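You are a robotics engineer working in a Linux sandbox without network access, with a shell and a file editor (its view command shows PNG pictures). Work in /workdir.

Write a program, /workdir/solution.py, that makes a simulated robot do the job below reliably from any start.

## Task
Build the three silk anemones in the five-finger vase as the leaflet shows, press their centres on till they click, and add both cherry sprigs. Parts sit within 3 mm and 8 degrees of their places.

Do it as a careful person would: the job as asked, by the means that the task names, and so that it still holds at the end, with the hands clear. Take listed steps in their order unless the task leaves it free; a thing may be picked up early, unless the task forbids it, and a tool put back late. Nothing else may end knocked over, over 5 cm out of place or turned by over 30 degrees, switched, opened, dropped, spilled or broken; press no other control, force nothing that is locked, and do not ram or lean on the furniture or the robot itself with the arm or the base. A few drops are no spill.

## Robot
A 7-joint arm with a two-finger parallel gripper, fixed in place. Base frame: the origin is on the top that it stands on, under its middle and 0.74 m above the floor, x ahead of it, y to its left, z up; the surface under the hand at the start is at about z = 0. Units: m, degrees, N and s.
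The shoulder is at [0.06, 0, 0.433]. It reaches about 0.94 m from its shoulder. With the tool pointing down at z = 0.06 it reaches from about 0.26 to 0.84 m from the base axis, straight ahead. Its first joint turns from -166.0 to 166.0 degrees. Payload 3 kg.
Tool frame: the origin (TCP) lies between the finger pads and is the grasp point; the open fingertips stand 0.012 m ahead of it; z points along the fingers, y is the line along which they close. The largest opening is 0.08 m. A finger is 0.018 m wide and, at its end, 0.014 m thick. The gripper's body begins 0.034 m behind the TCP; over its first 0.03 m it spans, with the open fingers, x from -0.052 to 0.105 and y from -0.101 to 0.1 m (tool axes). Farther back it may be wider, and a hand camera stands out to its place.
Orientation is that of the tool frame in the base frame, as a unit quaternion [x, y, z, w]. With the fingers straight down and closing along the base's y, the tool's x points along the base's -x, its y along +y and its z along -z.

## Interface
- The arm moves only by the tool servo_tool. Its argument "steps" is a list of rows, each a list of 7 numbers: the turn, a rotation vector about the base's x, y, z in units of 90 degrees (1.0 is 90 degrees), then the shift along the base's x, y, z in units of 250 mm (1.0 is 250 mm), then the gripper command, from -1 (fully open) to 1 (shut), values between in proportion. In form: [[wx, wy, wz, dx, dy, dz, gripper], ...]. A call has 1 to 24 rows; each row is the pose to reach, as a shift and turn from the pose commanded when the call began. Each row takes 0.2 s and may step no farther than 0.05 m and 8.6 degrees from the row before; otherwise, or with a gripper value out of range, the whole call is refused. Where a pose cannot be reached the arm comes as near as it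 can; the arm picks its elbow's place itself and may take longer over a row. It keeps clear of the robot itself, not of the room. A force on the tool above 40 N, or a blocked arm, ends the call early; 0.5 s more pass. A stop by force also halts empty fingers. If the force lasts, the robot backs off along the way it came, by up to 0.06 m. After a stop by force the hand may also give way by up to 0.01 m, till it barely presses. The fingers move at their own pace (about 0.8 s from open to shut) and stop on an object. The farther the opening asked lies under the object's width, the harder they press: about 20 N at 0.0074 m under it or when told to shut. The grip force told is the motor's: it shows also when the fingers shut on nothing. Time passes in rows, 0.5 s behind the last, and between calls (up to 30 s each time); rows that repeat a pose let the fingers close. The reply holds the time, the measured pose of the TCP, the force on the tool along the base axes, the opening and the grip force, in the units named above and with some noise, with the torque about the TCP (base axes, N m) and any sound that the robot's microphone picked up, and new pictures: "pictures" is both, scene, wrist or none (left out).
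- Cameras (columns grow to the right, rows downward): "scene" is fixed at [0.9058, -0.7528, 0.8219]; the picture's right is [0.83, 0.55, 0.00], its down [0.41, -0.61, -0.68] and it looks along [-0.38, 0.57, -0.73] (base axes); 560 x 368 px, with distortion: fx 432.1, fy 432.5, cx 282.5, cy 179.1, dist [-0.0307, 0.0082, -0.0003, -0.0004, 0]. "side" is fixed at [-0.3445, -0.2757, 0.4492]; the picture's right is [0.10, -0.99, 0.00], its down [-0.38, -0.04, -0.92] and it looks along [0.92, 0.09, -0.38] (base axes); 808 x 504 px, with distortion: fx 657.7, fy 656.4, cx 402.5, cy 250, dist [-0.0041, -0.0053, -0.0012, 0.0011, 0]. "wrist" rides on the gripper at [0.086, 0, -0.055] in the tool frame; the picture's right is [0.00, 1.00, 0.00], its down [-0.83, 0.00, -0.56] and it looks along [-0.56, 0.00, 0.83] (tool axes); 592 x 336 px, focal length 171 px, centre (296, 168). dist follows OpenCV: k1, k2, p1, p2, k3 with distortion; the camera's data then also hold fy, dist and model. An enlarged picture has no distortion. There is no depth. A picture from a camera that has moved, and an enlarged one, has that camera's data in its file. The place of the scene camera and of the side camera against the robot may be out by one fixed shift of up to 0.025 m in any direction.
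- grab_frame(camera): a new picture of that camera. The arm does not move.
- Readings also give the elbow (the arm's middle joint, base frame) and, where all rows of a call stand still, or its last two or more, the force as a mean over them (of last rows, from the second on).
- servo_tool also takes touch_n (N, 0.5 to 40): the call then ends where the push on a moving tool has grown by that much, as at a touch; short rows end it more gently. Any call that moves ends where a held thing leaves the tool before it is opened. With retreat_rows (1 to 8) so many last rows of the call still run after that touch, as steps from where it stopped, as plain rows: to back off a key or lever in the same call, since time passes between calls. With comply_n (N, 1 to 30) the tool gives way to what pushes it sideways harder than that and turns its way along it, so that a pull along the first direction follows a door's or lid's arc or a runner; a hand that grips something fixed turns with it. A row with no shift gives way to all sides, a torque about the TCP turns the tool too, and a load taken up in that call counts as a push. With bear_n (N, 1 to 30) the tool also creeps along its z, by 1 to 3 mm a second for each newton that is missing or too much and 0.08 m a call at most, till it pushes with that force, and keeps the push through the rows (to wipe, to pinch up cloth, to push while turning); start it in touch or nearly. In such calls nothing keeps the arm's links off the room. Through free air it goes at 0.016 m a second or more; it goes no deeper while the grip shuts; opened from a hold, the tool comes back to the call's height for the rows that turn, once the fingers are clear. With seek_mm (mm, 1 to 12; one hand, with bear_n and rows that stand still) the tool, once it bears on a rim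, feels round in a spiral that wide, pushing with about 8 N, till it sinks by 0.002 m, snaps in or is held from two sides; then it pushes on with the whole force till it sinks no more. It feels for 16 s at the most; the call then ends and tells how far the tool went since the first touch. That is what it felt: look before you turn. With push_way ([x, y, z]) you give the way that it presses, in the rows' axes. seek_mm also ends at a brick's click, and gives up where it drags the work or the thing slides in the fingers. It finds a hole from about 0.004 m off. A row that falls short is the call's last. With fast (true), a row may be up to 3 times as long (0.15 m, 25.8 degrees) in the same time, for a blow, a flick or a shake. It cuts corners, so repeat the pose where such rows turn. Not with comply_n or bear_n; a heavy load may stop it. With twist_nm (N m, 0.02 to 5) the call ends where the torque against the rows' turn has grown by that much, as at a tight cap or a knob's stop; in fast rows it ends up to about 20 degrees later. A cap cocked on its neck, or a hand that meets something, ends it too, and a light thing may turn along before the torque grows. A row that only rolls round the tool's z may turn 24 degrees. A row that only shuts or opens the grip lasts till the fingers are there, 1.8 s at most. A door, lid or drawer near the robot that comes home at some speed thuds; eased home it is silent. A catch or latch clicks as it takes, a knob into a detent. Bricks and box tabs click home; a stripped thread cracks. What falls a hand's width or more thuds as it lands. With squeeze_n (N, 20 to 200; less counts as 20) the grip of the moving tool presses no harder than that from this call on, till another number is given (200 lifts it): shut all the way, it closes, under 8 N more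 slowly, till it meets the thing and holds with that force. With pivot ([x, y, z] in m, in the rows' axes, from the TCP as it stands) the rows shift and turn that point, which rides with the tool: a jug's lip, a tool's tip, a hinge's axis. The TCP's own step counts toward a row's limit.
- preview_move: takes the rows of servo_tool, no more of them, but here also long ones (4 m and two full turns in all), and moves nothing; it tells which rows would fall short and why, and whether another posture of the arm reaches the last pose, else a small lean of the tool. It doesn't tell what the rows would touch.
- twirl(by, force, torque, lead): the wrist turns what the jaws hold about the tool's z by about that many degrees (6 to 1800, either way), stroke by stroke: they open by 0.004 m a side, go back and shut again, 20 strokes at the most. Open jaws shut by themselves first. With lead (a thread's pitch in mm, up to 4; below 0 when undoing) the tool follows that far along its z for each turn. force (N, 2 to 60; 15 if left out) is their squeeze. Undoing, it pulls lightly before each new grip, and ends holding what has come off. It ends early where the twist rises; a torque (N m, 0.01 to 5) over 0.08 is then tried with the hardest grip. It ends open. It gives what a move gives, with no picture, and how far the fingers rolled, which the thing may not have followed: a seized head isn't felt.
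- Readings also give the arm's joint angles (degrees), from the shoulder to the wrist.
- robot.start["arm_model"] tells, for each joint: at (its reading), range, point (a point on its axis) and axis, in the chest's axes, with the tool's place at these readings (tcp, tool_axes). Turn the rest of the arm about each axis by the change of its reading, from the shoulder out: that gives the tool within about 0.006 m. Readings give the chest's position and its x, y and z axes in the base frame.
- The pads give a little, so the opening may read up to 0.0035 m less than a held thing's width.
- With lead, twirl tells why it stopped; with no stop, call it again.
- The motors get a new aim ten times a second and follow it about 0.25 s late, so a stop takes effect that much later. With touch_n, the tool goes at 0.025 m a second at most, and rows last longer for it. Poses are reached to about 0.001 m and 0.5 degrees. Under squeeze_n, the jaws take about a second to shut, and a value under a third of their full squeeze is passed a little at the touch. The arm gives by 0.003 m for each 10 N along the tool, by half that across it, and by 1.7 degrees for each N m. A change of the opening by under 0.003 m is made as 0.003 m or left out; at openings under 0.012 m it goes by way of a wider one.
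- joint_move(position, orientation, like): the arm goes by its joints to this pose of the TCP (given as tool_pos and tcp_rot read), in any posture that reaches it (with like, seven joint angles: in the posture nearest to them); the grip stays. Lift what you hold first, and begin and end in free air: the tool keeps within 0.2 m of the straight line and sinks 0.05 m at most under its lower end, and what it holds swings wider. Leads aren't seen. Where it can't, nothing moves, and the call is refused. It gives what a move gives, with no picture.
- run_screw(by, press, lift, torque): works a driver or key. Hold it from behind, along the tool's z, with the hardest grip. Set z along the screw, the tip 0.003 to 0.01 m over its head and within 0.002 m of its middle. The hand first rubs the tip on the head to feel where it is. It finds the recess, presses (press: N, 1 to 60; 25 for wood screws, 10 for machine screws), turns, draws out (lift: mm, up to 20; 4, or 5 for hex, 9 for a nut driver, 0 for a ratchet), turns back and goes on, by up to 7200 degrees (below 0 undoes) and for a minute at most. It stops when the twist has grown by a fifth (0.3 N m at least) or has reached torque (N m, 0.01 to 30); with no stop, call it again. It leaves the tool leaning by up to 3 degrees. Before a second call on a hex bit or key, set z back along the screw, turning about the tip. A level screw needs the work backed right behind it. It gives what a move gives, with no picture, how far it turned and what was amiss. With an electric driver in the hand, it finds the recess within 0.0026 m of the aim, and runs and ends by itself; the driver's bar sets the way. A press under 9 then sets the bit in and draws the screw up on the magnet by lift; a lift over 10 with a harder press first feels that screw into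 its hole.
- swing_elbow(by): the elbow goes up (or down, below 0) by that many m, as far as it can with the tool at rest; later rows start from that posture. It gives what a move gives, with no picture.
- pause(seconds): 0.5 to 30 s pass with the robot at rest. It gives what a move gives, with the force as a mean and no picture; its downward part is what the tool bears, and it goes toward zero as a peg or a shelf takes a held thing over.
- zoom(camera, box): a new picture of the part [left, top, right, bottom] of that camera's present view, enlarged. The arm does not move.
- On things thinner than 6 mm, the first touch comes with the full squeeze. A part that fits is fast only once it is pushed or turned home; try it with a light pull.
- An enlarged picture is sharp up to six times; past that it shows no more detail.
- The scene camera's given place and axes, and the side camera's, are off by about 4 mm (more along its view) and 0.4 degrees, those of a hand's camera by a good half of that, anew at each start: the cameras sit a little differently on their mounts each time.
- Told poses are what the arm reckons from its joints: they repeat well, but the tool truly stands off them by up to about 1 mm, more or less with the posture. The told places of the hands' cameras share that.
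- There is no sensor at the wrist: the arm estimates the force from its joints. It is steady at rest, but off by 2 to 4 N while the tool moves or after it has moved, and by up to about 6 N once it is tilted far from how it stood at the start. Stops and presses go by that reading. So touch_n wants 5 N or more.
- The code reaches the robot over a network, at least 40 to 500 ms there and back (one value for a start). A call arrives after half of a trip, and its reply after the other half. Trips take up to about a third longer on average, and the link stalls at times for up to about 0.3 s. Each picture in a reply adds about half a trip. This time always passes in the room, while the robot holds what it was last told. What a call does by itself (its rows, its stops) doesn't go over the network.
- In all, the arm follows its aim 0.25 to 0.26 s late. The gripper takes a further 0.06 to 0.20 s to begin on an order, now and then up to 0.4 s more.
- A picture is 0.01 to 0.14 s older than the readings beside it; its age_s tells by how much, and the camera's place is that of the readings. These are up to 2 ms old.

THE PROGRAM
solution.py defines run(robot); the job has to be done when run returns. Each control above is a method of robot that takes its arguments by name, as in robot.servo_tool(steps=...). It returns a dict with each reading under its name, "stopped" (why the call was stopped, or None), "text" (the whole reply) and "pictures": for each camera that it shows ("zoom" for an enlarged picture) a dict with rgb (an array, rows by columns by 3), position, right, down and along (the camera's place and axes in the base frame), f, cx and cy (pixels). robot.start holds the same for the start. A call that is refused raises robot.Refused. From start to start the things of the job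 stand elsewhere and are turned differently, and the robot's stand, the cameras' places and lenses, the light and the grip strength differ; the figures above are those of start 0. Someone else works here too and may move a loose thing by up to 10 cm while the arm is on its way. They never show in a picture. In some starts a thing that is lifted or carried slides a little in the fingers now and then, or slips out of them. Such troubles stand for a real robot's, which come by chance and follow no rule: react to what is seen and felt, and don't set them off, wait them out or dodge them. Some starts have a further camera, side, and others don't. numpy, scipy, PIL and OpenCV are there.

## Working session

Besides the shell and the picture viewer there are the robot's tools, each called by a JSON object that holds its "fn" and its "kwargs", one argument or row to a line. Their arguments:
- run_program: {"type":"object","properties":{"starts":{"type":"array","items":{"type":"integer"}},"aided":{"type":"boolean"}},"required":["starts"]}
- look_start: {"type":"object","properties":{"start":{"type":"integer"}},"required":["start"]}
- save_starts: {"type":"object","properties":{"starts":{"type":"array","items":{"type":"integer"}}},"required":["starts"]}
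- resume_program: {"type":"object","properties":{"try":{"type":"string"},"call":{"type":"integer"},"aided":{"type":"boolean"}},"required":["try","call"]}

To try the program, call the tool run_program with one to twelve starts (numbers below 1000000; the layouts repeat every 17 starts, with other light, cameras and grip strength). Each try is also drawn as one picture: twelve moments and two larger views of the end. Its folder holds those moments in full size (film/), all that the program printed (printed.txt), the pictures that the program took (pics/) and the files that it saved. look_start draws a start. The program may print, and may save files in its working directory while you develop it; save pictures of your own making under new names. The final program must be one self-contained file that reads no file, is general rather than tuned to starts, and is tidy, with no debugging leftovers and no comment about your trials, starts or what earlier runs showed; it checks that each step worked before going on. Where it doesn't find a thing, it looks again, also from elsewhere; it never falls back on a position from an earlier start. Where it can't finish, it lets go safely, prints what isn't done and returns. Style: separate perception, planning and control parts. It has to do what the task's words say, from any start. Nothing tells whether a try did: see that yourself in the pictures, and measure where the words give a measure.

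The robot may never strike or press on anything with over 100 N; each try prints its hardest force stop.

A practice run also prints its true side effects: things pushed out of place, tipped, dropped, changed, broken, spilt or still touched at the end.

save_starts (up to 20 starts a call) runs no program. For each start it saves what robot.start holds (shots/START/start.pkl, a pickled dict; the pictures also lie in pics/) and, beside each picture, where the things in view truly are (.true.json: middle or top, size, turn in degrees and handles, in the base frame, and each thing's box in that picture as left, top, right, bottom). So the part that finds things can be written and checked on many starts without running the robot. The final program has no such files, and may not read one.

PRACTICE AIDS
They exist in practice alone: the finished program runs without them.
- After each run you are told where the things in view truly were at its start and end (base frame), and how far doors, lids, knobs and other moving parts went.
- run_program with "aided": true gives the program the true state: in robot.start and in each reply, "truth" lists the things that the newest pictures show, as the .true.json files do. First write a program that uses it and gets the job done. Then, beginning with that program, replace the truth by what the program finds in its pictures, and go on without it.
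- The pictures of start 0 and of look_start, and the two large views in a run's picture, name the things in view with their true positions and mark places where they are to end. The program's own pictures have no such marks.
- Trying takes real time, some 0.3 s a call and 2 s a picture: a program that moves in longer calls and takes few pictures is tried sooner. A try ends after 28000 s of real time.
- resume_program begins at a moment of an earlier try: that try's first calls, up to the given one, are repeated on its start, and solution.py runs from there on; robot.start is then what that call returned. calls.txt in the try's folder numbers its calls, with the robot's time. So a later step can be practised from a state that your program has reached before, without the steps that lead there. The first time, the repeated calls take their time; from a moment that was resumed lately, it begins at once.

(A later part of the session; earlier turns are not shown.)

```bash
cd /workdir; ls; wc -l dev/src/*.py; cat /tmp/bash_jobs.1000/a25e8136fcb2/stdout | tail -30; cat /tmp/bash_jobs.1000/bbf737ec51e5/stdout | tail -30
```

```text
dev
pics
runs
shots
solution.py
start0
    14 dev/src/00_head.py
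   113 dev/src/10_geometry.py
   189 dev/src/15_things.py
   130 dev/src/20_pictures.py
   229 dev/src/22_survey.py
   249 dev/src/24_fit.py
   369 dev/src/26_parts.py
   474 dev/src/30_kinematics.py
   251 dev/src/34_plans.py
   144 dev/src/40_control.py
    78 dev/src/42_mover.py
   222 dev/src/46_lookout.py
   366 dev/src/50_task.py
  2828 total
2 lay 14 FAIL calyx for tube 3: it isn't to be seen.; sprig for tube 2: it can't be taken so that it would go on.; sprig for tube 4: it can't be taken so that it wo !it is out of the hand's reac |ca2 moved:sp moved:sp blind !the calyx isn't where it sho |sp1 heldhid heldhid !no way to put the sprig in p moved:sp heldhid heldhid !no way to put the sprig in p moved 166s
1 lay 8 ok  105s
23 lay 0 ok  67s
24 lay 6 FAIL centre for tube 3: it is out of the hand's reach. !it is out of the hand's reac 77s
25 lay 8 FAIL short stem for tube 5: it is out of the hand's reach. moved:ce 53s
26 lay 14 ok  64s
27 lay 0 FAIL calyx for tube 3: it is out of the hand's reach. !it is out of the hand's reac 62s
39 lay 16 FAIL sprig for tube 4: it can't be taken so that it would go on. |ce2 moved:sp |sp3 moved:sp moved:sp moved:sp heldhid heldhid heldhid heldhid !no way to put the sprig in p moved:sp moved:sp moved:sp moved:sp moved:sp moved:sp moved:sp moved:sp moved:sp 182s
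45 lay 15 ok  107s
55 lay 16 ok  53s
56 lay 6 ok  76s
57 lay 1 ok |ca2 moved:ca 58s
58 lay 8 ok  64s
59 lay 13 ok  48s
```

```bash
cd /workdir; cat dev/src/50_task.py
```

```text
# ======================================================================================
# The job
# ======================================================================================

@dataclass(frozen=True)
class Step:
    tube: int
    kind: Kind
    colour: str

    def __str__(self):
        return f"{Part(self.kind, self.colour, None)} for tube {self.tube + 1}"


FLOWERS = {0: "red", 4: "blue", 2: "white"}    # tube and colour; the tall middle one is dressed last
STEPS = ([Step(2, LONG_STEM, "green"), Step(0, SHORT_STEM, "green"), Step(4, SHORT_STEM, "green")]
         + [Step(tube, kind, colour or petals)
            for kind, colour in ((CALYX, "green"), (LARGE_RING, None), (SMALL_RING, None), (CENTRE, "dark"))
            for tube, petals in FLOWERS.items()]
         + [Step(1, SPRIG, "pink"), Step(3, SPRIG, "pink")])


class Job:
    ATTEMPTS = 12

    def __init__(self, robot):
        self.first_pictures = [Picture(data) for data in robot.start["pictures"].values()]
        self.scene = Scene()
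        self.mover = Mover(robot, self.scene)
        self.arm, self.planner, self.lookout = self.mover.arm, self.mover.planner, Lookout(self.mover)
        self.todo = list(STEPS)
        self.failed_grasps, self.failed_placings = [], []    # the tool's rotations that didn't work in this step

    # ---- picking up ----

    def restock(self, kind, colour, near=None):
        """Find the parts of this sort that are still needed but not known."""
        needed = sum(step.kind is kind and step.colour == colour and not self.placed(step) for step in self.todo)
        for _ in range(needed):
            if len(self.scene.stock(kind, colour)) >= needed or not self.lookout.find(kind, colour, near):
                break

    def plan_grasp(self, part, grasp, without=()):
        return self.planner.grasp(self.mover.space([part, *without]), part, grasp, self.arm.q, self.failed_grasps)

    def any_grasp(self, parts, without=()):
        """One of the parts and a plan for taking it, if only to move it; None if there is none."""
        options = ((part, self.plan_grasp(part, grasp, without))
                   for ways in (grasps_of, edge_grasps_of) for part in parts for grasp in ways(part))
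        return next((option for option in options if option[1]), None)

    def in_the_way(self, part):
        """The loose parts round this one that keep the hand from it."""
        others = sorted(self.scene.loose, key=lambda other: np.linalg.norm((other.middle - part.middle)[:2]))[1:5]
        if not self.any_grasp([part], others):
            return []
        for other in others[::-1]:
            rest = [kept for kept in others if kept is not other]
            if rest and self.any_grasp([part], rest):
                others = rest
        return others

    def choose(self, step, parts):
        """The part and the plan for taking it that serve best for both taking and placing."""
        best, placings = (np.inf, None, None), {}
        for part, grasp in sorted(((part, grasp) for part in parts for grasp in grasps_of(part)),
                                  key=lambda option: abs(pitch_of(option[1].held))):
            pitch = round(pitch_of(grasp.held))
            cost = abs(pitch) * 0.05
            if cost >= best[0] or not step.kind.pitches[0] <= pitch <= step.kind.pitches[1]:
                continue
            if pitch not in placings:
                placings[pitch] = self.plan_placing(step.tube, step.kind, grasp.held)
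            cost += placings[pitch].cost if placings[pitch] else np.inf
            plan = cost < best[0] and self.plan_grasp(part, grasp)
            if plan and cost + plan.cost < best[0]:
                best = (cost + plan.cost, part, plan)
        return best[1:]

    def pick(self, part, plan):
        arm, mover, kind, held = self.arm, self.mover, part.kind, part.spot.in_tool(plan.work)
        self.failed_grasps.append(plan.work.R)
        arm.grip(open_width(kind))
        mover.travel(plan)
        in_sight = self.lookout.measure(part, 0.012)
        if not in_sight:
            self.lookout.confirm(part)
            mover.travel(plan)
        back = plan.ready.p - plan.work.p
        grasp = pose_holding(held, part.spot, plan.work.R)
        arm.line(grasp.shifted(back * 0.6), rest=0)
        try:
            if not arm.line(grasp, touch_n=8):
                raise Missing(part, part.middle) if arm.touched else Trouble(f"the arm doesn't reach the {part}")
            if not self.lookout.measure(part, 0.004) and in_sight:
                raise Missing(part, part.middle)
            arm.settle(pose_holding(held, part.spot, plan.work.R))
            arm.grip(0.0)
            if not kind.widths[0] < arm.opening < kind.widths[1]:
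                arm.grip(open_width(kind))
                raise Missing(part, part.middle)
            mover.part, mover.held = part, part.spot.in_tool(arm.pose)
            self.scene.loose.remove(part)
            self.failed_grasps.pop()
        finally:
            arm.line(arm.aim.shifted(back), step=0.01)
        mover.check_hold()

    def set_down(self):
        """Leave the held part on a free place of the table; returns that place."""
        arm, mover, part, held = self.arm, self.mover, self.mover.part, self.mover.held
        plan = self.planner.setting_down(mover.space(), self.scene.table, part.kind, held, arm.q)
        mover.travel(plan)
        self.failed_grasps.append(plan.work.R)
        for _ in range(5):
            arm.line(plan.work, touch_n=6)
            place = held.in_base(arm.pose).at(part.kind.height / 2)
            mover.let_go()
            if part.kind in RINGS:    # the table pushes off a rim that clings to a pad
                arm.line(plan.work.shifted(UP * (lowest_height(UP @ plan.work.R) - plan.work.p[2])), step=0.003)
                arm.grip(Arm.FULL_OPENING)
            arm.line(plan.ready)
            if not mover.catches(part, held):
                return place
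        raise Trouble(f"the {part} doesn't leave the fingers")

    def shift(self, parts):
        """Move one of the parts to where, or turn it so that, it can be taken better; else one that is in the way."""
        option = self.any_grasp(parts) or self.any_grasp(self.in_the_way(parts[0]))
        if option is None:
            raise Lost("it is out of the hand's reach")
        self.pick(*option)
        self.restock(option[0].kind, option[0].colour, self.set_down())

    def shut_in(self, part):
        """Whether the growing flowers would keep the hand from this part."""
        later = replace(self.scene, loose=[], stacks=[[] for _ in self.scene.stacks])
        for step in STEPS[:max(i for i, step in enumerate(STEPS) if step.kind is part.kind)]:
            later.stacks[step.tube].append(Part(step.kind, step.colour, later.seat(step.tube, step.kind)))
        space = Space(self.mover.kin, later.spheres(), later.walls())
        return not any(self.planner.grasp(space, part, grasp, self.arm.q) for grasp in grasps_of(part))

    def clear_tight_places(self):
        """Move away the parts that would get shut in; one that turns up elsewhere is judged anew."""
        judged = set()
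        for _ in range(4):
            for part in [part for part in self.scene.loose if not part.sunk and part not in judged]:
                judged.add(part)
                try:
                    if part in self.scene.loose and self.shut_in(part):
                        self.shift([part])
                except Trouble as trouble:
                    self.mend(trouble)

    def take(self, step):
        """Get a part into the hand so that it can be put in place, or at least nearer to that."""
        if not self.scene.stock(step.kind, step.colour):
            self.restock(step.kind, step.colour)
        parts = self.scene.stock(step.kind, step.colour)
        if not parts:
            raise Lost("it isn't to be seen")
        part, plan = self.choose(step, parts)
        if plan:
            self.pick(part, plan)
        else:
            self.shift(parts)

    # ---- putting in place ----

    def placed(self, step):
        return any(part.kind is step.kind for part in self.scene.stacks[step.tube])

    def plan_placing(self, tube, kind, held, squeeze=0.0):
        scene, entry = self.scene, self.scene.entry(tube)
        home = (entry.foot - scene.seat(tube, kind).foot) @ entry.axis
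        return self.planner.placing(self.mover.space(scene.stacks[tube][:1]), kind, held, entry,
                                    (least_depth(kind), home), self.arm.q, self.failed_placings, squeeze)

    def bring(self, tube):
        """Carry the held part over its place; the depth that it may go to, None if it can't be made out."""
        mover = self.mover
        for _ in range(4):
            if self.arm.opening < mover.part.kind.widths[0]:
                raise Trouble(f"the {mover.part} hangs askew in the fingers")
            plan, entry = self.plan_placing(tube, mover.part.kind, mover.held, 0.002), self.scene.entry(tube)
            if plan is None:
                raise Trouble(f"no way to put the {mover.part} in place")
            depth = (entry.foot - plan.work.to_base(mover.held.foot)) @ entry.axis
            mover.travel(plan)
            moved = self.lookout.measure_held()
            if moved is None or moved < 0.004:
                return None if moved is None else depth
        return None

    def insert(self, tube, entry, depth, wary):
        """Lower the held part into the tube or onto the pin; whether it went far enough.

        When wary, the hand looks at the part on the way and backs out if it has moved in the fingers.
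        """
        arm, mover, kind = self.arm, self.mover, self.mover.part.kind
        least = least_depth(kind)
        enough = max(least, depth - 0.009) if kind in RODS else least    # a rod that jams isn't in line with its tube

        def reached():
            mover.check_hold()
            return (entry.foot - arm.pose.to_base(mover.held.foot)) @ entry.axis

        def sound():
            return not wary or self.lookout.still_holds(tube, reached())
        level = pose_holding(mover.held, entry, arm.pose.R)
        above = level.shifted(entry.axis * ((arm.pose.p - level.p) @ entry.axis))
        near = level.shifted(entry.axis * 0.003)
        arm.line(above, rest=0)
        if not arm.line(near, step=0.005, touch_n=8):
            if reached() < -0.004 and arm.touched:
                mover.held = Spot(mover.held.at(reached()), mover.held.axis)
        elif arm.settle(near) and sound():
            bottom = arm.aim.shifted(-entry.axis * (0.003 + depth))
            for _ in range(2):
                arm.line(bottom, step=0.004, touch_n=8)
                if not least < reached() < depth - 0.003:
                    break
            _log("DEPTH", mover.part, tube, round(reached() * 1000, 1), round(depth * 1000, 1))
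            if reached() > enough - 0.0005 and sound():
                return True
        arm.line(above)
        mover.check_hold()
        return False

    def seated(self, step):
        """The step's part as it would sit home."""
        sunk = Vase.DEPTH - Vase.FUNNEL_DEPTH if step.kind in RODS else 0.0
        return Part(step.kind, step.colour, self.scene.seat(step.tube, step.kind), sunk)

    def release(self, step):
        """Let the part drop home and draw back; False if it has stayed in the fingers."""
        arm, mover, part, held = self.arm, self.mover, self.seated(step), self.mover.held
        mover.let_go()
        arm.line(arm.aim.shifted(part.spot.axis * HOVER), step=0.015)
        if self.lookout.sees_home(step.tube, part):
            self.scene.stacks[step.tube].append(part)
            return True
        if not mover.catches(part, held):
            raise Missing(part, part.spot.foot)
        return False

    def place(self, step):
        doubts = 0
        for attempt in range(6):
            depth = self.bring(step.tube)
            entry = None if depth is None else self.lookout.measure_entry(step.tube)
            if entry and self.insert(step.tube, entry, depth, attempt < 4):
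                if self.release(step):
                    return
                if step.kind in RINGS:
                    break
            self.failed_placings.append(self.arm.pose.R)
            doubts += depth is not None and (entry is None or step.kind in RODS)
            if doubts == 2:
                raise VaseMoved("the vase isn't where it was")
        raise Trouble(f"the {self.mover.part} doesn't go on")

    def press(self, tube):
        """Press the centre on till it clicks."""
        arm, stack = self.arm, self.scene.stacks[tube]
        centre, axis = stack[-1], stack[-1].spot.axis
        arm.grip(0.0)
        plan = self.planner.pressing(self.mover.space([stack[0], centre]),
                                     Spot(centre.spot.at(CENTRE.height), axis), arm.q)
        self.mover.travel(plan)
        arm.line(plan.work.shifted(axis * 0.008))
        for force in (12, 16, 20, 25):
            arm.line(plan.work.shifted(-axis * 0.012), step=0.003, touch_n=force)
            _log("PRESS", force, ((arm.pose.p - plan.work.p) @ axis * 1000).round(2))
            if arm.clicked:
                break
        arm.line(plan.ready)
        if not arm.clicked:
            raise Missing(stack.pop(), centre.spot.foot)

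    # ---- the order of the work ----

    def mend(self, trouble, step=None):
        """Bring the scene and the hand into a state from which the work can go on."""
        scene, part = self.scene, self.mover.part
        if isinstance(trouble, VaseMoved):
            self.lookout.look_again(doubt_vase=True)
        elif part is not None:
            self.restock(part.kind, part.colour, self.set_down())
        elif isinstance(trouble, Missing):
            if trouble.part in scene.loose:
                scene.loose.remove(trouble.part)
            elif step and np.linalg.norm((trouble.near - scene.entry(step.tube).foot)[:2]) < 0.06:
                part = self.seated(step)
                scene.stacks[step.tube].append(part)
                if not self.lookout.sees_home(step.tube, part, from_sides=True):
                    scene.stacks[step.tube].pop()
            self.restock(trouble.part.kind, trouble.part.colour, trouble.near)

    def do_step(self, step):
        """Returns None when the step is done, else what kept it from being done."""
        trouble, self.failed_grasps, self.failed_placings, self.arm.clicked = None, [], [], False
        for _ in range(self.ATTEMPTS):
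            try:
                if trouble:
                    self.mend(trouble, step)
                    trouble = None
                if not self.placed(step) and self.mover.part is None:
                    self.take(step)
                if self.mover.part is not None:
                    self.place(step)
                if self.placed(step):
                    if step.kind is CENTRE and not self.arm.clicked:
                        self.press(step.tube)
                    return None
            except Lost as lost:
                return lost
            except Trouble as new:
                trouble = new
        return trouble or Trouble("it can't be taken so that it would go on")

    def empty_hand(self):
        """Put down whatever the hand still holds: on a free place, else gently on what lies under it."""
        arm, mover = self.arm, self.mover
        with suppress(Trouble):
            if mover.part is not None:
                self.set_down()
        with suppress(Trouble):
            if mover.part is not None:
                start = arm.aim
                arm.line(start.shifted(UP * (0.02 - start.p[2])), touch_n=6)
                mover.let_go()
                arm.line(start)

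    def prepare(self):
        self.lookout.survey(self.first_pictures)
        try:
            for step in STEPS:
                self.restock(step.kind, step.colour)
            self.clear_tight_places()
        except Trouble:
            self.empty_hand()

    def run(self):
        try:
            self.prepare()
        except Trouble as trouble:
            return print(f"Nothing is done: {trouble}.")
        spoilt = set()
        for step in STEPS:
            trouble = "the part under it is lacking" if step.tube in spoilt else self.do_step(step)
            self.todo.remove(step)
            if trouble:
                spoilt.add(step.tube)
                self.empty_hand()
                print(f"Not done: the {step}: {trouble}.")
        with suppress(Trouble):
            self.mover.withdraw()
        if not spoilt:
            print("Done: three anemones and two sprigs stand in the vase.")


def run(robot):
    Job(robot).run()
```

```bash
cd /workdir; cat dev/src/34_plans.py
```

```text
# ======================================================================================
# Planning: views, grasps and placings
# ======================================================================================

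YAWS = np.radians(np.arange(0.0, 360.0, 10.0))
HOVER = 0.045
FINE_DEPTHS = np.linspace(0.0, 0.0013, 4)


@dataclass
class Plan:
    """A pose in free air with its posture, and the pose that the hand goes on to from there."""
    cost: float
    q: np.ndarray
    ready: Pose
    work: Pose


@dataclass
class Grasp:
    """The tool's rotations that take a part, and where it will lie in tool axes: for all of them or for each."""
    held: Spot
    turns: np.ndarray


def pose_holding(held, target, near):
    """The tool's pose that puts a spot given in tool axes on the target, turned least from near."""
    axis = near @ held.axis
    R = turn(unit(np.cross(axis, target.axis)) * np.radians(angle_between(axis, target.axis))) @ near
    return Pose(target.foot - R @ held.foot, R)


def up_in_tool(pitch):
    return UP @ tool_rotation(0.0, pitch)


def pitch_of(held):
    """The tool's pitch at which the held part stands upright."""
    return np.degrees(np.arctan2(-held.axis[0], -held.axis[2]))


def pad_stretch(pitch, height):
    """The two ends of the pads' stretch that lies this high over their lowest corner, in tool axes."""
    pad = sheet(np.array([-0.009, 0, -0.009]), [0.018, 0, 0], [0, 0, 0.021], 0.0005)
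    above = pad @ up_in_tool(pitch)
    stretch = pad[np.abs(above - above.min() - height) < 0.0004]
    return stretch[[stretch[:, 0].argmin(), stretch[:, 0].argmax()]]


def grasps_of(part):
    """The ways to take a part that stands upright, lies on its side or is upside down."""
    kind, spot = part.kind, part.spot
    if spot.axis[2] > 0.5:
        return [Grasp(Spot(-up_in_tool(pitch) * (kind.hold + 0.012 * np.cos(np.radians(pitch))
                                                 + 0.009 * abs(np.sin(np.radians(pitch)))), up_in_tool(pitch)),
                      tool_rotation(YAWS, pitch, spot.axis))
                for pitch in (0, -10, 10, -20, 20, -30, -40, -44, -48) + (30, 40, 50, 57, -55, -65) * (kind in RODS)]
    if spot.axis[2] < -0.999:
        ways = [(pitch, tool_rotation(YAWS, pitch)) for pitch in (-45, -35, 0)]
    else:
        yaw = np.arctan2(spot.axis[1], spot.axis[0])
        ways = [(pitch, tool_rotation([yaw + side], pitch))
                for pitch in (-45, -48, -38, -30, -15, 0, 20) for side in (0, np.pi)]
    height = np.clip(spot.at(kind.waist)[2] - 0.001, 0.002, 0.009)
    return [Grasp(Spot(pad_stretch(pitch, height).mean(0) - spot.axis @ turns[0] * kind.waist, spot.axis @ turns[0]),
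                  turns) for pitch, turns in ways]


def edge_grasps_of(part):
    """Ways to take a small part with the very edges of the pads; only good for moving it on the table."""
    kind, found = part.kind, []
    height = np.clip(part.spot.at(kind.waist)[2] - 0.002, 0.002, 0.005)
    for beyond, pitch in product((-0.002, 0.12 * kind.radius, 0.25 * kind.radius), (0, -20, 20, -35, -48, -54, 27)):
        ends, turns = pad_stretch(pitch, height), tool_rotation(YAWS, pitch)
        axes = part.spot.axis @ turns
        found += [Grasp(Spot(end + unit(end - other) * beyond - axes * kind.waist, axes), turns)
                  for end, other in (ends, ends[::-1])]
    return [] if kind in RODS else found


def release_pitch(kind, held):
    """The tool's pitch for leaving a part on the table: a rod lying, the rest so that they end upright."""
    pitch = pitch_of(held)
    if kind in RODS:
        return np.clip(pitch - np.copysign(90, pitch), -45, 25)
    return 45 if pitch > 55 else np.clip(pitch, -45, 25)


def lowest_height(up):
    """The tool's height at which the hand is just clear of the table; up is given in tool axes."""
    return 0.002 - (hand_boxes(0.0)[:, CORNERS, np.arange(3)] @ up).min()


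def open_width(kind):
    return min(0.08, max(0.024, kind.widths[1] + 0.012))


def least_depth(kind):
    """How far the part's foot has to be under its entry before it may be let go."""
    return 0.011 if kind in RODS else 0.0025 if kind in (SMALL_RING, CENTRE) else 0.005


def repeats(turns, failed):
    """How many of the failed rotations each of these is like; endless for one that has failed twice."""
    traces = np.einsum("aij,bij->ab", turns, np.reshape(failed, (-1, 3, 3)))
    return np.where((traces > 2.96).sum(1) < 2, (traces > 2.4).sum(1), np.inf)


def crowding(gap, roomy):
    return np.maximum(0, 1 - gap / roomy) ** 2


class Planner:
    """Chooses among the ways to hold the hand: in reach, clear of things, with a free view."""

    def __init__(self, kinematics, mount):
        self.kin, self.mount = kinematics, mount

    def _best(self, space, ready, work, costs, opening, near):
        best = None
        for i in np.argsort(costs):
            if not np.isfinite(costs[i]) or (best and costs[i] >= best.cost - 0.05):
                break
            poses = [Pose(pose.p[i], pose.R[i]) for pose in (ready, work) if pose]
            posture = space.posture(poses, opening, near)
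            if posture and (best is None or costs[i] + posture[0] < best.cost):
                best = Plan(costs[i] + posture[0], posture[1], poses[0], poses[-1])
        return best

    def _sight(self, space, poses, target):
        return space.sight_gap(poses.p + poses.R @ self.mount.p, target)

    def overhead(self, space, under, target, outward, near, opening, load):
        """The camera high over a place, or as near it as the arm reaches well, aimed at the target
        with the picture's long side along outward."""
        rel = (under - self.kin.shoulder) * [1, 1, 0]
        aside = rel - outward * (rel @ outward)
        rel = aside + outward * max(rel @ outward, np.sqrt(max(0.3 ** 2 - aside @ aside, 0)))
        under = self.kin.shoulder * [1, 1, 0] + unit(rel) * min(np.linalg.norm(rel), 0.6)
        yaw = np.arctan2(outward[1], outward[0]) + np.radians([90, -90, 90, -90])
        eyes = under + np.outer([0.47, 0.47, 0.52, 0.52], UP)
        sight = target - eyes
        R = tool_rotation(yaw, np.degrees(np.arctan2(np.sum(sight * heading(yaw), 1), -sight[:, 2])) - 20)
        poses = Pose(eyes - R @ self.mount.p, R)
        costs = np.where(space.hand_gap(poses, opening, load) > 0.02, 0.0, np.inf)
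        return self._best(space, poses, None, costs, opening, near)

    def view(self, space, target, distance, yaws, slants, near, opening, load, costs):
        """A pose that shows the target from one of these yaws, each at its cost, and slants (degrees from upright)."""
        aheads = (35, 25, 45)     # of the line of sight, against the tool's axis
        yaw, slant, ahead = (a.ravel() for a in np.meshgrid(yaws, slants, aheads, indexing="ij"))
        R = tool_rotation(yaw, slant - ahead)
        eyes = target + distance * (UP * np.cos(np.radians(slant))[:, None]
                                    - heading(yaw) * np.sin(np.radians(slant))[:, None])
        poses = Pose(eyes - R @ self.mount.p, R)
        sight = np.array([space.sight_gap(eye[None], eye + 0.8 * (target - eye))[0] for eye in eyes])
        costs = (np.repeat(costs, len(slants) * len(aheads)) + 2 * crowding(sight, 0.02)
                 + 0.01 * (np.abs(slant - slants[0]) + np.abs(ahead - aheads[0])))
        free = (space.hand_gap(poses, opening, load) > 0.02) & (sight > 0)
        return self._best(space, poses, None, np.where(free, costs, np.inf), opening, near)

    def grasp(self, space, part, grasp, near, failed=()):
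        """The hand over the part and round it; the space holds everything but the part."""
        kind, spot, R = part.kind, part.spot, grasp.turns
        work = Pose(spot.foot - apply(R, grasp.held.foot), R)
        back = np.broadcast_to(spot.axis, work.p.shape) if part.sunk else unit(UP - R[:, :, 2])
        ready, opening = work.shifted(back * HOVER), open_width(kind)
        gaps = np.min([space.hand_gap(work.shifted(back * HOVER * share), opening, low_pads=True)
                       for share in (0, 0.5, 1)], 0)
        seen = spot.at(0.05 if kind is SPRIG else kind.height - 0.006) + UP * 0.004
        costs = 3 * crowding(gaps, 0.02) + 2 * repeats(R, failed) + sum(
            2 * crowding(self._sight(space, poses, seen), 0.012) for poses in (ready, work))
        return self._best(space, ready, work, np.where(gaps > 0.003, costs, np.inf), opening, near)

    def _waiting(self, kind, held):
        """Where the entry lies in tool axes while the part waits, so that the camera looks down on it
        past the part."""
        eye = self.mount.p - held.foot
        height = eye @ held.axis
        out = np.linalg.norm(eye - height * held.axis)
        wait = max(0.018 if kind in RODS else 0.025, 0.75 * out - height)
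        aside = 0.0
        for above, radius in ((0, 0.008),) if kind in RODS else kind.outline:
            share = (above + wait) / (height + wait)
            if share < 0.8:
                aside = max(aside, (radius + 0.007 - out * share) / (1 - share))
        return held.foot - held.axis * wait + unit(eye - height * held.axis) * aside, wait

    def placing(self, space, kind, held, entry, depths, near, failed, squeeze):
        """The held part near an entry (a pin's tip or a tube's mouth), and as deep as it may go.

        Depths are those of its foot under the entry: the least at which it may be let go, and where
        it sits home. The opened fingers may come closer to things than they should by squeeze.
        """
        R = frame_about(entry.axis) @ turn(YAWS[:, None] * UP) @ frame_about(held.axis).T
        level, (waiting, wait) = Pose(entry.foot - R @ held.foot, R), self._waiting(kind, held)
        ready, width, load = Pose(entry.foot - R @ waiting, R), open_width(kind), Load(kind, held)

        def gaps_at(deep, opening):
            return space.hand_gap(level.shifted(-entry.axis * deep), opening)
        gaps = np.min([space.hand_gap(poses, width, load) for poses in (ready, level.shifted(entry.axis * wait))]
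                      + [gaps_at(deep, width) + squeeze for deep in (-wait / 2, depths[0])], 0)
        depth, goes = np.full(len(YAWS), -1.0), gaps > 0.001
        for deep, opening, room in ([(deep, np.mean(kind.widths), 0.001) for deep in depths[0] + FINE_DEPTHS]
                                    + [(deep, width, 0.005) for deep in np.linspace(*depths, 5)[1:]]):
            goes &= gaps_at(deep, opening) > room
            depth[goes] = deep
        sight = np.minimum(*(self._sight(space, ready, target)
                             for target in (entry.at(0.004), ready.p + R @ held.foot)))
        costs = (3 * crowding(gaps, 0.015) + (depths[1] - depth) * 20 + 3 * crowding(sight, 0.008) + 8 * (sight < 0.002)
                 + crowding(self._sight(space, level, entry.at(0.004)), 0.008) + 3 * repeats(R, failed))
        work = level.shifted(-entry.axis * depth[:, None])
        return self._best(space, ready, work, np.where(depth > 0, costs, np.inf), width, near)

    def pressing(self, space, top, near):
        """The shut fingertips over a top, and on it."""
        for pitch in (0, -10, 10, -20, -30):
            R = tool_rotation(YAWS, pitch, top.axis)
            work = Pose(top.at(-0.009) + R[:, :, 2] * -0.021, R)
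            ready = work.shifted(top.axis * 0.04)
            gaps = np.minimum(space.hand_gap(ready, 0.0), space.hand_gap(work, 0.0))
            costs = 3 * crowding(gaps, 0.015) + 3 * crowding(self._sight(space, ready, top.at(0.004)), 0.008)
            plan = self._best(space, ready, work, np.where(gaps > 0.002, costs, np.inf), 0.0, near)
            if plan:
                return plan
        return None

    def setting_down(self, space, table, kind, held, near):
        """The held part over a free place well inside the table, and as low there as the hand goes."""
        pitch, here = release_pitch(kind, held), self.kin.forward(near).p
        up, load = up_in_tool(pitch), Load(kind, held)
        height = max(0.001 - (load.points @ up).min(), lowest_height(up))
        places = table.grid(0.03).points().reshape(-1, 3)
        reach = np.linalg.norm((places - self.kin.shoulder)[:, :2], axis=1)
        free = (cdist(places, space.spheres[:, :3]) - space.spheres[:, 3]).min(1)
        costs = (4 * crowding(free, 0.13) + 6 * crowding(table.room(places), 0.22) + ((reach - 0.52) / 0.2) ** 2
                 + np.linalg.norm(places - here, axis=1))
        R = tool_rotation(YAWS, pitch)
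        for place in places[np.argsort(costs)[:12]]:
            work = Pose(np.tile(place + UP * height, (len(YAWS), 1)), R)
            gaps = space.hand_gap(work.shifted(UP * 0.015), open_width(kind), load)
            # A part that lies with its top towards the robot is the easiest to take again.
            away = R @ held.axis @ unit((place - self.kin.shoulder) * [1, 1, 0])
            plan = self._best(space, work.shifted(UP * HOVER), work,
                              np.where(gaps > 0.012, crowding(gaps, 0.02) + 2 * (1 + away), np.inf),
                              open_width(kind), near)
            if plan:
                return plan
        return None
```

```bash
cd /workdir; cat dev/src/15_things.py; cat dev/lysp.py; cat dev/dry.py
```

```text
# ======================================================================================
# The things of the job: their shapes, and what is known of where they are
# ======================================================================================

def balls(points, radius):
    points = np.reshape(points, (-1, 3))
    return np.column_stack([points, np.broadcast_to(radius, len(points))])


@dataclass(frozen=True, eq=False)
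class Kind:
    """A round part; its outline is a list of (height, radius) from the foot up."""
    name: str
    outline: tuple
    hold: float              # the height on it to which the fingertips reach when it stands
    waist: float             # the height at which it is taken when it has fallen over
    widths: tuple            # the least and the most that the grip reads on it
    pitches: tuple           # the tool's pitches against its axis at which it can be seen and placed
    rise: float = 0.0        # the height of its hub, on which the next part rests
    play: float = 0.0        # how far it sits above the hub under it

    @property
    def height(self):
        return self.outline[-1][0]

    @property
    def radius(self):
        return max(radius for _, radius in self.outline)

    def radius_at(self, height):
        return np.interp(height, *np.transpose(self.outline))

    @cached_property
    def spheres(self):
        """Spheres that cover the part as it stands at the origin."""
        found = []
        for height in np.linspace(0.001, self.height - 0.001, int(self.height / 0.004) + 2):
            radius = self.radius_at(height)
            if radius < 0.005:
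                found.append(balls(UP * height, radius))
            else:
                found.append(balls(circle(UP * height, UP, radius - 0.001, int(radius / 0.0008)), 0.0015))
                found.append(balls(UP * height, min(radius, 0.008, self.height - height)))
        return np.vstack(found)


PIN_LENGTH, PIN_RADIUS, COLLAR_RADIUS, SHAFT_RADIUS = 0.0263, 0.0028, 0.0068, 0.0035


def stem_kind(name, length):
    seat = length - PIN_LENGTH
    outline = ((0, SHAFT_RADIUS), (seat - 0.0084, SHAFT_RADIUS), (seat - 0.0024, COLLAR_RADIUS), (seat, COLLAR_RADIUS),
               (seat + 1e-5, PIN_RADIUS), (length - 0.003, PIN_RADIUS), (length, 0.00135))
    return Kind(name, outline, hold=seat + 0.002, waist=length - 0.05, widths=(0.001, 0.012), pitches=(-95, 95))


LONG_STEM, SHORT_STEM = stem_kind("long stem", 0.154), stem_kind("short stem", 0.118)
SPRIG = Kind("sprig", ((0, SHAFT_RADIUS), (0.066, SHAFT_RADIUS), (0.07, 0.0095), (0.114, 0.0095)),
             hold=0.099, waist=0.107, widths=(0.004, 0.023), pitches=(-30, 95))
CALYX = Kind("calyx", ((0, 0.009), (0.0025, 0.013), (0.01, 0.0137)),
             hold=0.002, waist=0.008, widths=(0.018, 0.031), pitches=(-60, 25), rise=0.01)
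LARGE_RING = Kind("large ring", ((0, 0.013), (0.006, 0.022), (0.013, 0.028), (0.018, 0.03)),
                  hold=0.005, waist=0.015, widths=(0.045, 0.064), pitches=(-60, 14), rise=0.0036, play=0.0004)
SMALL_RING = Kind("small ring", ((0, 0.012), (0.006, 0.018), (0.012, 0.0215), (0.016, 0.0225)),
                  hold=0.007, waist=0.013, widths=(0.033, 0.049), pitches=(-60, 12), rise=0.0036, play=0.0003)
CENTRE = Kind("centre", ((0, 0.0084), (0.0135, 0.0085), (0.0165, 0.0074), (0.018, 0.0062), (0.019, 0.0046),
                         (0.0203, 0.0024)),
              hold=0.0094, waist=0.01, widths=(0.011, 0.021), pitches=(-60, 30), rise=0.02, play=0.001)
HUB_RADIUS, HOLE_RADIUS, COUNTERSINK = 0.0105, 0.0032, 0.0014
BEADS_HEIGHT, BEADS_RADIUS = 0.0125, 0.00975
STEMS, RINGS = (LONG_STEM, SHORT_STEM), (LARGE_RING, SMALL_RING)
RODS = STEMS + (SPRIG,)


@dataclass(eq=False)
class Part:
    kind: Kind
    colour: str
    spot: Spot
    sunk: float = 0.0        # how much of its foot is hidden in the rack or the vase

    def __str__(self):
        return f"{self.colour} {self.kind.name}" if self.kind in RINGS else self.kind.name

    @property
    def middle(self):
        return self.spot.at(self.kind.height / 2)

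    def spheres(self):
        local = self.kind.spheres
        return balls(self.spot.foot + local[:, :3] @ frame_about(self.spot.axis).T, local[:, 3])


@dataclass
class Fixture:
    """Something that stands on the table: its middle there and the heading of its long side."""
    middle: np.ndarray
    yaw: float

    @property
    def along(self):
        return heading(self.yaw)

    @property
    def across(self):
        return heading(self.yaw + np.pi / 2)

    def place(self, local):
        return self.middle + np.asarray(local) @ np.stack([self.along, self.across, UP])

    def local(self, points):
        return (points - self.middle) @ np.stack([self.along, self.across, UP], 1)

    def apart(self, other):
        """How far the ends of the two lie apart, either way round."""
        ends = np.array([(-0.1, 0, 0), (0.1, 0, 0)])
        return min(np.linalg.norm(self.place(ends) - other.place(way), axis=1).max() for way in (ends, -ends))

    def spheres(self):
        local = self.shape()
        return balls(self.place(local[:, :3]), local[:, 3])


class Table(Fixture):
    HALF = np.array([0.6, 0.35])

    def room(self, points):
        """Distance from the nearest edge, below 0 off the table."""
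        return (self.HALF - np.abs(self.local(points)[..., :2])).min(-1)

    def share(self, along, across):
        """The place at these shares of the way from the middle to the edges."""
        return self.place([*(self.HALF * [along, across]), 0.0])

    def grid(self, cell):
        corners = np.array([self.share(along, across)[:2] for along in (1, -1) for across in (1, -1)])
        return Grid(corners.min(0), corners.max(0), cell)


class Vase(Fixture):
    SIZE = (0.22, 0.076)
    MOUTHS = np.array([(-0.0839, 0, 0.07605), (-0.0418, 0, 0.0769), (0, 0, 0.0772),
                       (0.0418, 0, 0.0769), (0.0839, 0, 0.07605)])
    LEANS = np.radians([-15.2, -7.5, 0.0, 7.5, 15.2])
    RIM_RADIUS, FUNNEL_RADIUS, BORE_RADIUS, FUNNEL_DEPTH = 0.0115, 0.0066, 0.00407, 0.0026
    DEPTH = 0.0283

    def mouth(self, tube):
        lean = self.LEANS[tube]
        return Spot(self.place(self.MOUTHS[tube]), self.along * np.sin(lean) + UP * np.cos(lean))

    @classmethod
    def shape(cls):
        found = [balls(segment([-0.06, 0, 0.02], [0.06, 0, 0.02], 0.012), 0.039),
                 balls([(-0.082, 0, 0.024), (0.082, 0, 0.024)], 0.031)]
        for tube in range(5):
            mouth = cls(np.zeros(3), 0.0).mouth(tube)
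            found += [balls(mouth.at(np.array([-0.012, -0.02, -0.028])), 0.0125),
                      balls(circle(mouth.at(-0.002), mouth.axis, 0.01, 12), 0.0025)]
        return np.vstack(found)


class Rack(Fixture):
    SIZE, HEIGHT, DEPTH, BORE_RADIUS = (0.222, 0.044), 0.024, 0.018, 0.0042
    LEAN = 4.8      # degrees; as far as a rod can tip in its hole
    HOLES = np.arange(-2, 3) * 0.044

    def hole(self, index):
        return Spot(self.place([self.HOLES[index], 0, self.HEIGHT - self.DEPTH]), UP)

    @classmethod
    def shape(cls):
        length, width = np.subtract(cls.SIZE, 0.008)
        top = sheet(np.array([-length / 2, -width / 2, cls.HEIGHT - 0.004]), [length, 0, 0], [0, width, 0], 0.009)
        return np.vstack([balls(top, 0.006), balls(segment([-0.09, 0, 0.003], [0.09, 0, 0.003], 0.012), 0.023)])


class Leaflet(Fixture):
    """Its middle is that of the front edge; it leans back towards across."""
    WIDTH, DEPTH, TOP = 0.422, 0.19, np.array([0.0, 0.151, 0.265])

    @classmethod
    def shape(cls):
        left, width = np.array([0.008 - cls.WIDTH / 2, 0.01, -0.005]), [cls.WIDTH - 0.016, 0, 0]
        back = left + [0, cls.DEPTH - 0.02, 0]
        return np.vstack([balls(sheet(left, width, cls.TOP, 0.02), 0.016),
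                          balls(sheet(back, width, left + cls.TOP - back, 0.03), 0.02),
                          balls(sheet(left, width, back - left, 0.025), 0.016)])
from dry import *
import os
if os.environ.get('FAST'): S.find_way=lambda sp,o,l,a,b,t:[b]
R=real()
for seed in ([int(x) for x in sys.argv[1].split(',') if x] if ',' in sys.argv[1] else range(int(sys.argv[1]),int(sys.argv[1])+int(sys.argv[2]))):
    r=np.random.default_rng(seed); lay=seed%17; k=15+int(r.integers(2)); j,b,_=make(0,(R[lay][0],R[lay][1][k])); s=j.scene; t0=time.process_time()
    part=s.stock(S.SPRIG,'pink')[0]; obs=np.vstack([s.spheres([part]),S.robot_stand()]); obs=obs[obs[:,2]-obs[:,3]<0.02]; part.sunk=0; a=part.middle*[1,1,0]
    while True:
        p=a+r.random()*(s.vase.middle-a)+r.normal(0,0.05,3)*[1,1,0]; part.spot=S.resting(S.SPRIG,p,S.heading(r.uniform(0,6.28)))
        if gap(part.spheres(),obs)>0.0 and s.table.room(p)>0.05: break
    res=j.do_step(S.STEPS[k]); print(seed,'lay',lay,k,p[:2].round(2),'ok' if res is None else 'FAIL '+str(res),' '.join(b.ev)[:150],'%.0fs'%(time.process_time()-t0),flush=True)
"""dry.py first n [step]: planning-only runs on random layouts"""
from data import *
from lay2 import gap
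from scipy.spatial.transform import Rotation as Ro
import sys,time
from dataclasses import replace
np.set_printoptions(precision=2,suppress=True,linewidth=220)
S._log=lambda *a:None
LAYS=pickle.load(open('/workdir/dev/lays.pkl','rb')); ST=start(0)
def layout(seed):
    r=np.random.default_rng(seed); U=r.uniform; i=int(r.integers(17)); L=LAYS[i]; m=-1 if i==1 else 1
    t=S.Table(*L['table']); leaf=S.Leaflet(*L['leaflet']); fixed=[(S.robot_stand(),0.0,0.136),(leaf.spheres(),0.15,0.05)]
    P=lambda a,b:t.place([m*a,m*b,0]); reach=lambda p:np.linalg.norm(p[:2]-[0.06,0])
    while True:
        rack=S.Rack(P(U(-.31,-.17),U(-.15,.04)),t.yaw+np.radians(U(-21,21))); vase=S.Vase(P(U(-.13,.17),U(-.22,.08)),U(0,np.pi)); rs,vs=rack.spheres(),vase.spheres()
        if gap(rs,vs)>0.017 and all(gap(rs,f)>a-0.01 and gap(vs,f)>b for f,a,b in fixed) and (t.room(vs[:,:3])-vs[:,3]).min()>0.033 and reach(vase.middle)<0.66 and reach(rack.middle)<0.72: break
    end=int(np.sign(m*rack.along@t.along))
    loose=[S.Part(k,'pink' if k is S.SPRIG else 'green',rack.hole(2+end*(h-2)),0.018) for h,k in enumerate((S.SHORT_STEM,S.SHORT_STEM,S.SPRIG,S.LONG_STEM,S.SPRIG))]
    obs=[(S.robot_stand(),0.01),(leaf.spheres(),0.03),(rs,0.02),(vs,0.025)]
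    for kind,cols,al in ((S.LARGE_RING,'red white blue',(-.11,.45)),(S.SMALL_RING,'red white blue',(-.11,.47)),(S.CALYX,'green '*3,(-.46,.13)),(S.CENTRE,'dark '*3,(-.46,.1))):
        for c in cols.split():
            while True:
                p=S.Part(kind,c,S.Spot(P(U(*al),U(-.3,.08)),S.UP)); sp=p.spheres()
                if 0.128<reach(p.middle)<0.84 and t.room(p.middle)-kind.radius>0.027 and all(gap(sp,o)>g for o,g in obs): break
            loose.append(p); obs.append((sp,0.02))
    return i,t,vase,rack,leaf,loose
class Bot:
    class Refused(Exception): pass
    def __init__(s): s.start=ST; s.o=dict(ST); s.kin=S.Kinematics(ST); s.block=0; s.ev=[]
    def out(s,text='',stopped=None): return dict(s.o,text=text,stopped=stopped)
    def joint_move(s,position,orientation,like):
        s.o.update({'tool_pos':position,'tcp_rot':orientation,'joint angles':like}); return s.out()
    def servo_tool(s,steps,touch_n=None):
        row=np.array(steps[-1]); s.o['grip_width']=max((1-row[6])*0.04,s.block)
        if touch_n==12: return s.out('snap','touch')
        if np.abs(row[:6]).max()>1e-6:
            pose=S.Pose(np.array(s.o['tool_pos'])+row[3:6]*.25,S.turn(row[:3]*np.pi/2)@Ro.from_quat(s.o['tcp_rot']).as_matrix()); q=s.kin.inverse(pose,0.0)
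            if not len(q): s.ev.append('OOR'); return s.out('out of reach')
            q0=np.radians(s.o['joint angles']); q=q[np.sum((q-q0)**2,1).argmin()]
            s.o.update({'tool_pos':pose.p,'tcp_rot':Ro.from_matrix(pose.R).as_quat(),'joint angles':np.degrees(q)})
        return s.out()
def real():
    seen={}
    for d in sorted(glob.glob('/workdir/runs/0[56]*_start*'))[::-1]:
        r=d.split('/')[-1]; lay=int(r.split('start')[1])%17; st=sorted(glob.glob(d+'/state*.pkl'))
        if lay not in seen and len(st)==17 and 'GAVE' not in open(d+'/log.txt').read(): seen[lay]=r,[int(f[-8:-4]) for f in st]
    return seen
def make(seed,state=None):
    b=Bot(); j=S.Job(b); s=j.scene
    if state:
        o=job(*state); i=0; vars(s).update(vars(o.scene)); j.arm.joint_move(j.mover.kin.forward(o.arm.q),o.arm.q); j.todo=[x for x in S.STEPS if not j.placed(x)]
    else: i,s.table,s.vase,s.rack,s.leaflet,s.loose=layout(seed)
    vase=s.vase
    lo,mv,arm=j.lookout,j.mover,j.arm; ev=b.ev; down=[]
    eye=lambda:arm.pose.to_base(arm.mount.p)
    def hid(pts,without): return S.hidden_by(s.screens(without),eye(),np.reshape(pts,(-1,3))).mean()>0.7
    def measure(part,radius):
        b.block=np.mean(part.kind.widths)*(radius<0.005)
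        if hid(part.spot.at(np.linspace(part.sunk,part.kind.height,6)+0.002),[part]): ev.append('blind'); return False
        return True
    def held():
        mv.part.spot,mv.part.sunk=mv.held.in_base(arm.pose),0
        if hid(mv.part.spot.at(np.linspace(0,0.03,4)),[s.vase]): ev.append('heldhid'); return None
        return 0.0
    def entry(tube):
        if hid(s.entry(tube).at(0.002),s.stacks[tube]+[s.vase]): ev.append('entryhid')
        return s.entry(tube)
    let0=mv.let_go
    def let_go():
        p=mv.part; sp=mv.held.in_base(arm.pose); b.block=0
        if p.kind in S.RODS: sp=S.resting(p.kind,sp.at(p.kind.height/2),S.unit(sp.axis*[1,1,0]+1e-6))
        else: sp=S.Spot(sp.foot*[1,1,0],S.UP)
        down[:]=[S.Part(p.kind,p.colour,sp)]; let0()
    def find(kind,colour,near=None):
        if not down or near is None: return False
        lo.from_sides(near*[1,1,0],0.19,lambda:0,1); s.loose.append(down.pop()); ev.append('moved:'+kind.name[:2]); return True
    lo.measure,lo.measure_held,lo.measure_entry,lo.find,mv.let_go=measure,held,entry,find,let_go
    lo.still_holds=lo.sees_home=lambda *a,**k:True
    arm.look_ahead=lambda t:0
    def survey(p):
        q=j.planner.view(mv.space(),vase.mouth(2).foot,0.33,S.YAWS[::2],(25,15),arm.q,0.08,None,np.zeros(18)); arm.joint_move(q.ready,q.q)
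    lo.survey=survey
    mend0=j.mend
    def mend(tr,step=None): ev.append('!'+str(tr)[:28]); return mend0(tr,step)
    j.mend=mend; do0=j.do_step
    def do(step):
        n=len(ev); import copy; r=do0(step)
        if len(ev)>n: ev.insert(n,f'|{step.kind.name[:2]}{step.tube}')
        return r
    j.do_step=do
    return j,b,i
if __name__=='__main__':
    import io,contextlib,traceback,os
    if os.environ.get('FAST'): S.find_way=lambda sp,o,l,a,b,t:[b]
    for seed in ([int(x) for x in sys.argv[1].split(',') if x] if ',' in sys.argv[1] else range(int(sys.argv[1]),int(sys.argv[1])+int(sys.argv[2]))):
        t0=time.process_time(); j,b,i=make(seed); o=io.StringIO()
        try:
            with contextlib.redirect_stdout(o): j.run()
        except Exception: o.write('EXC '+traceback.format_exc()[-300:])
        r=o.getvalue().strip(); print(seed,'lay',i,'ok' if r.startswith('Done') else 'FAIL '+'; '.join(l[14:] for l in r.split('\n') if 'lacking' not in l)[:150],' '.join(b.ev)[:200],'%.0fs'%(time.process_time()-t0),flush=True)
```

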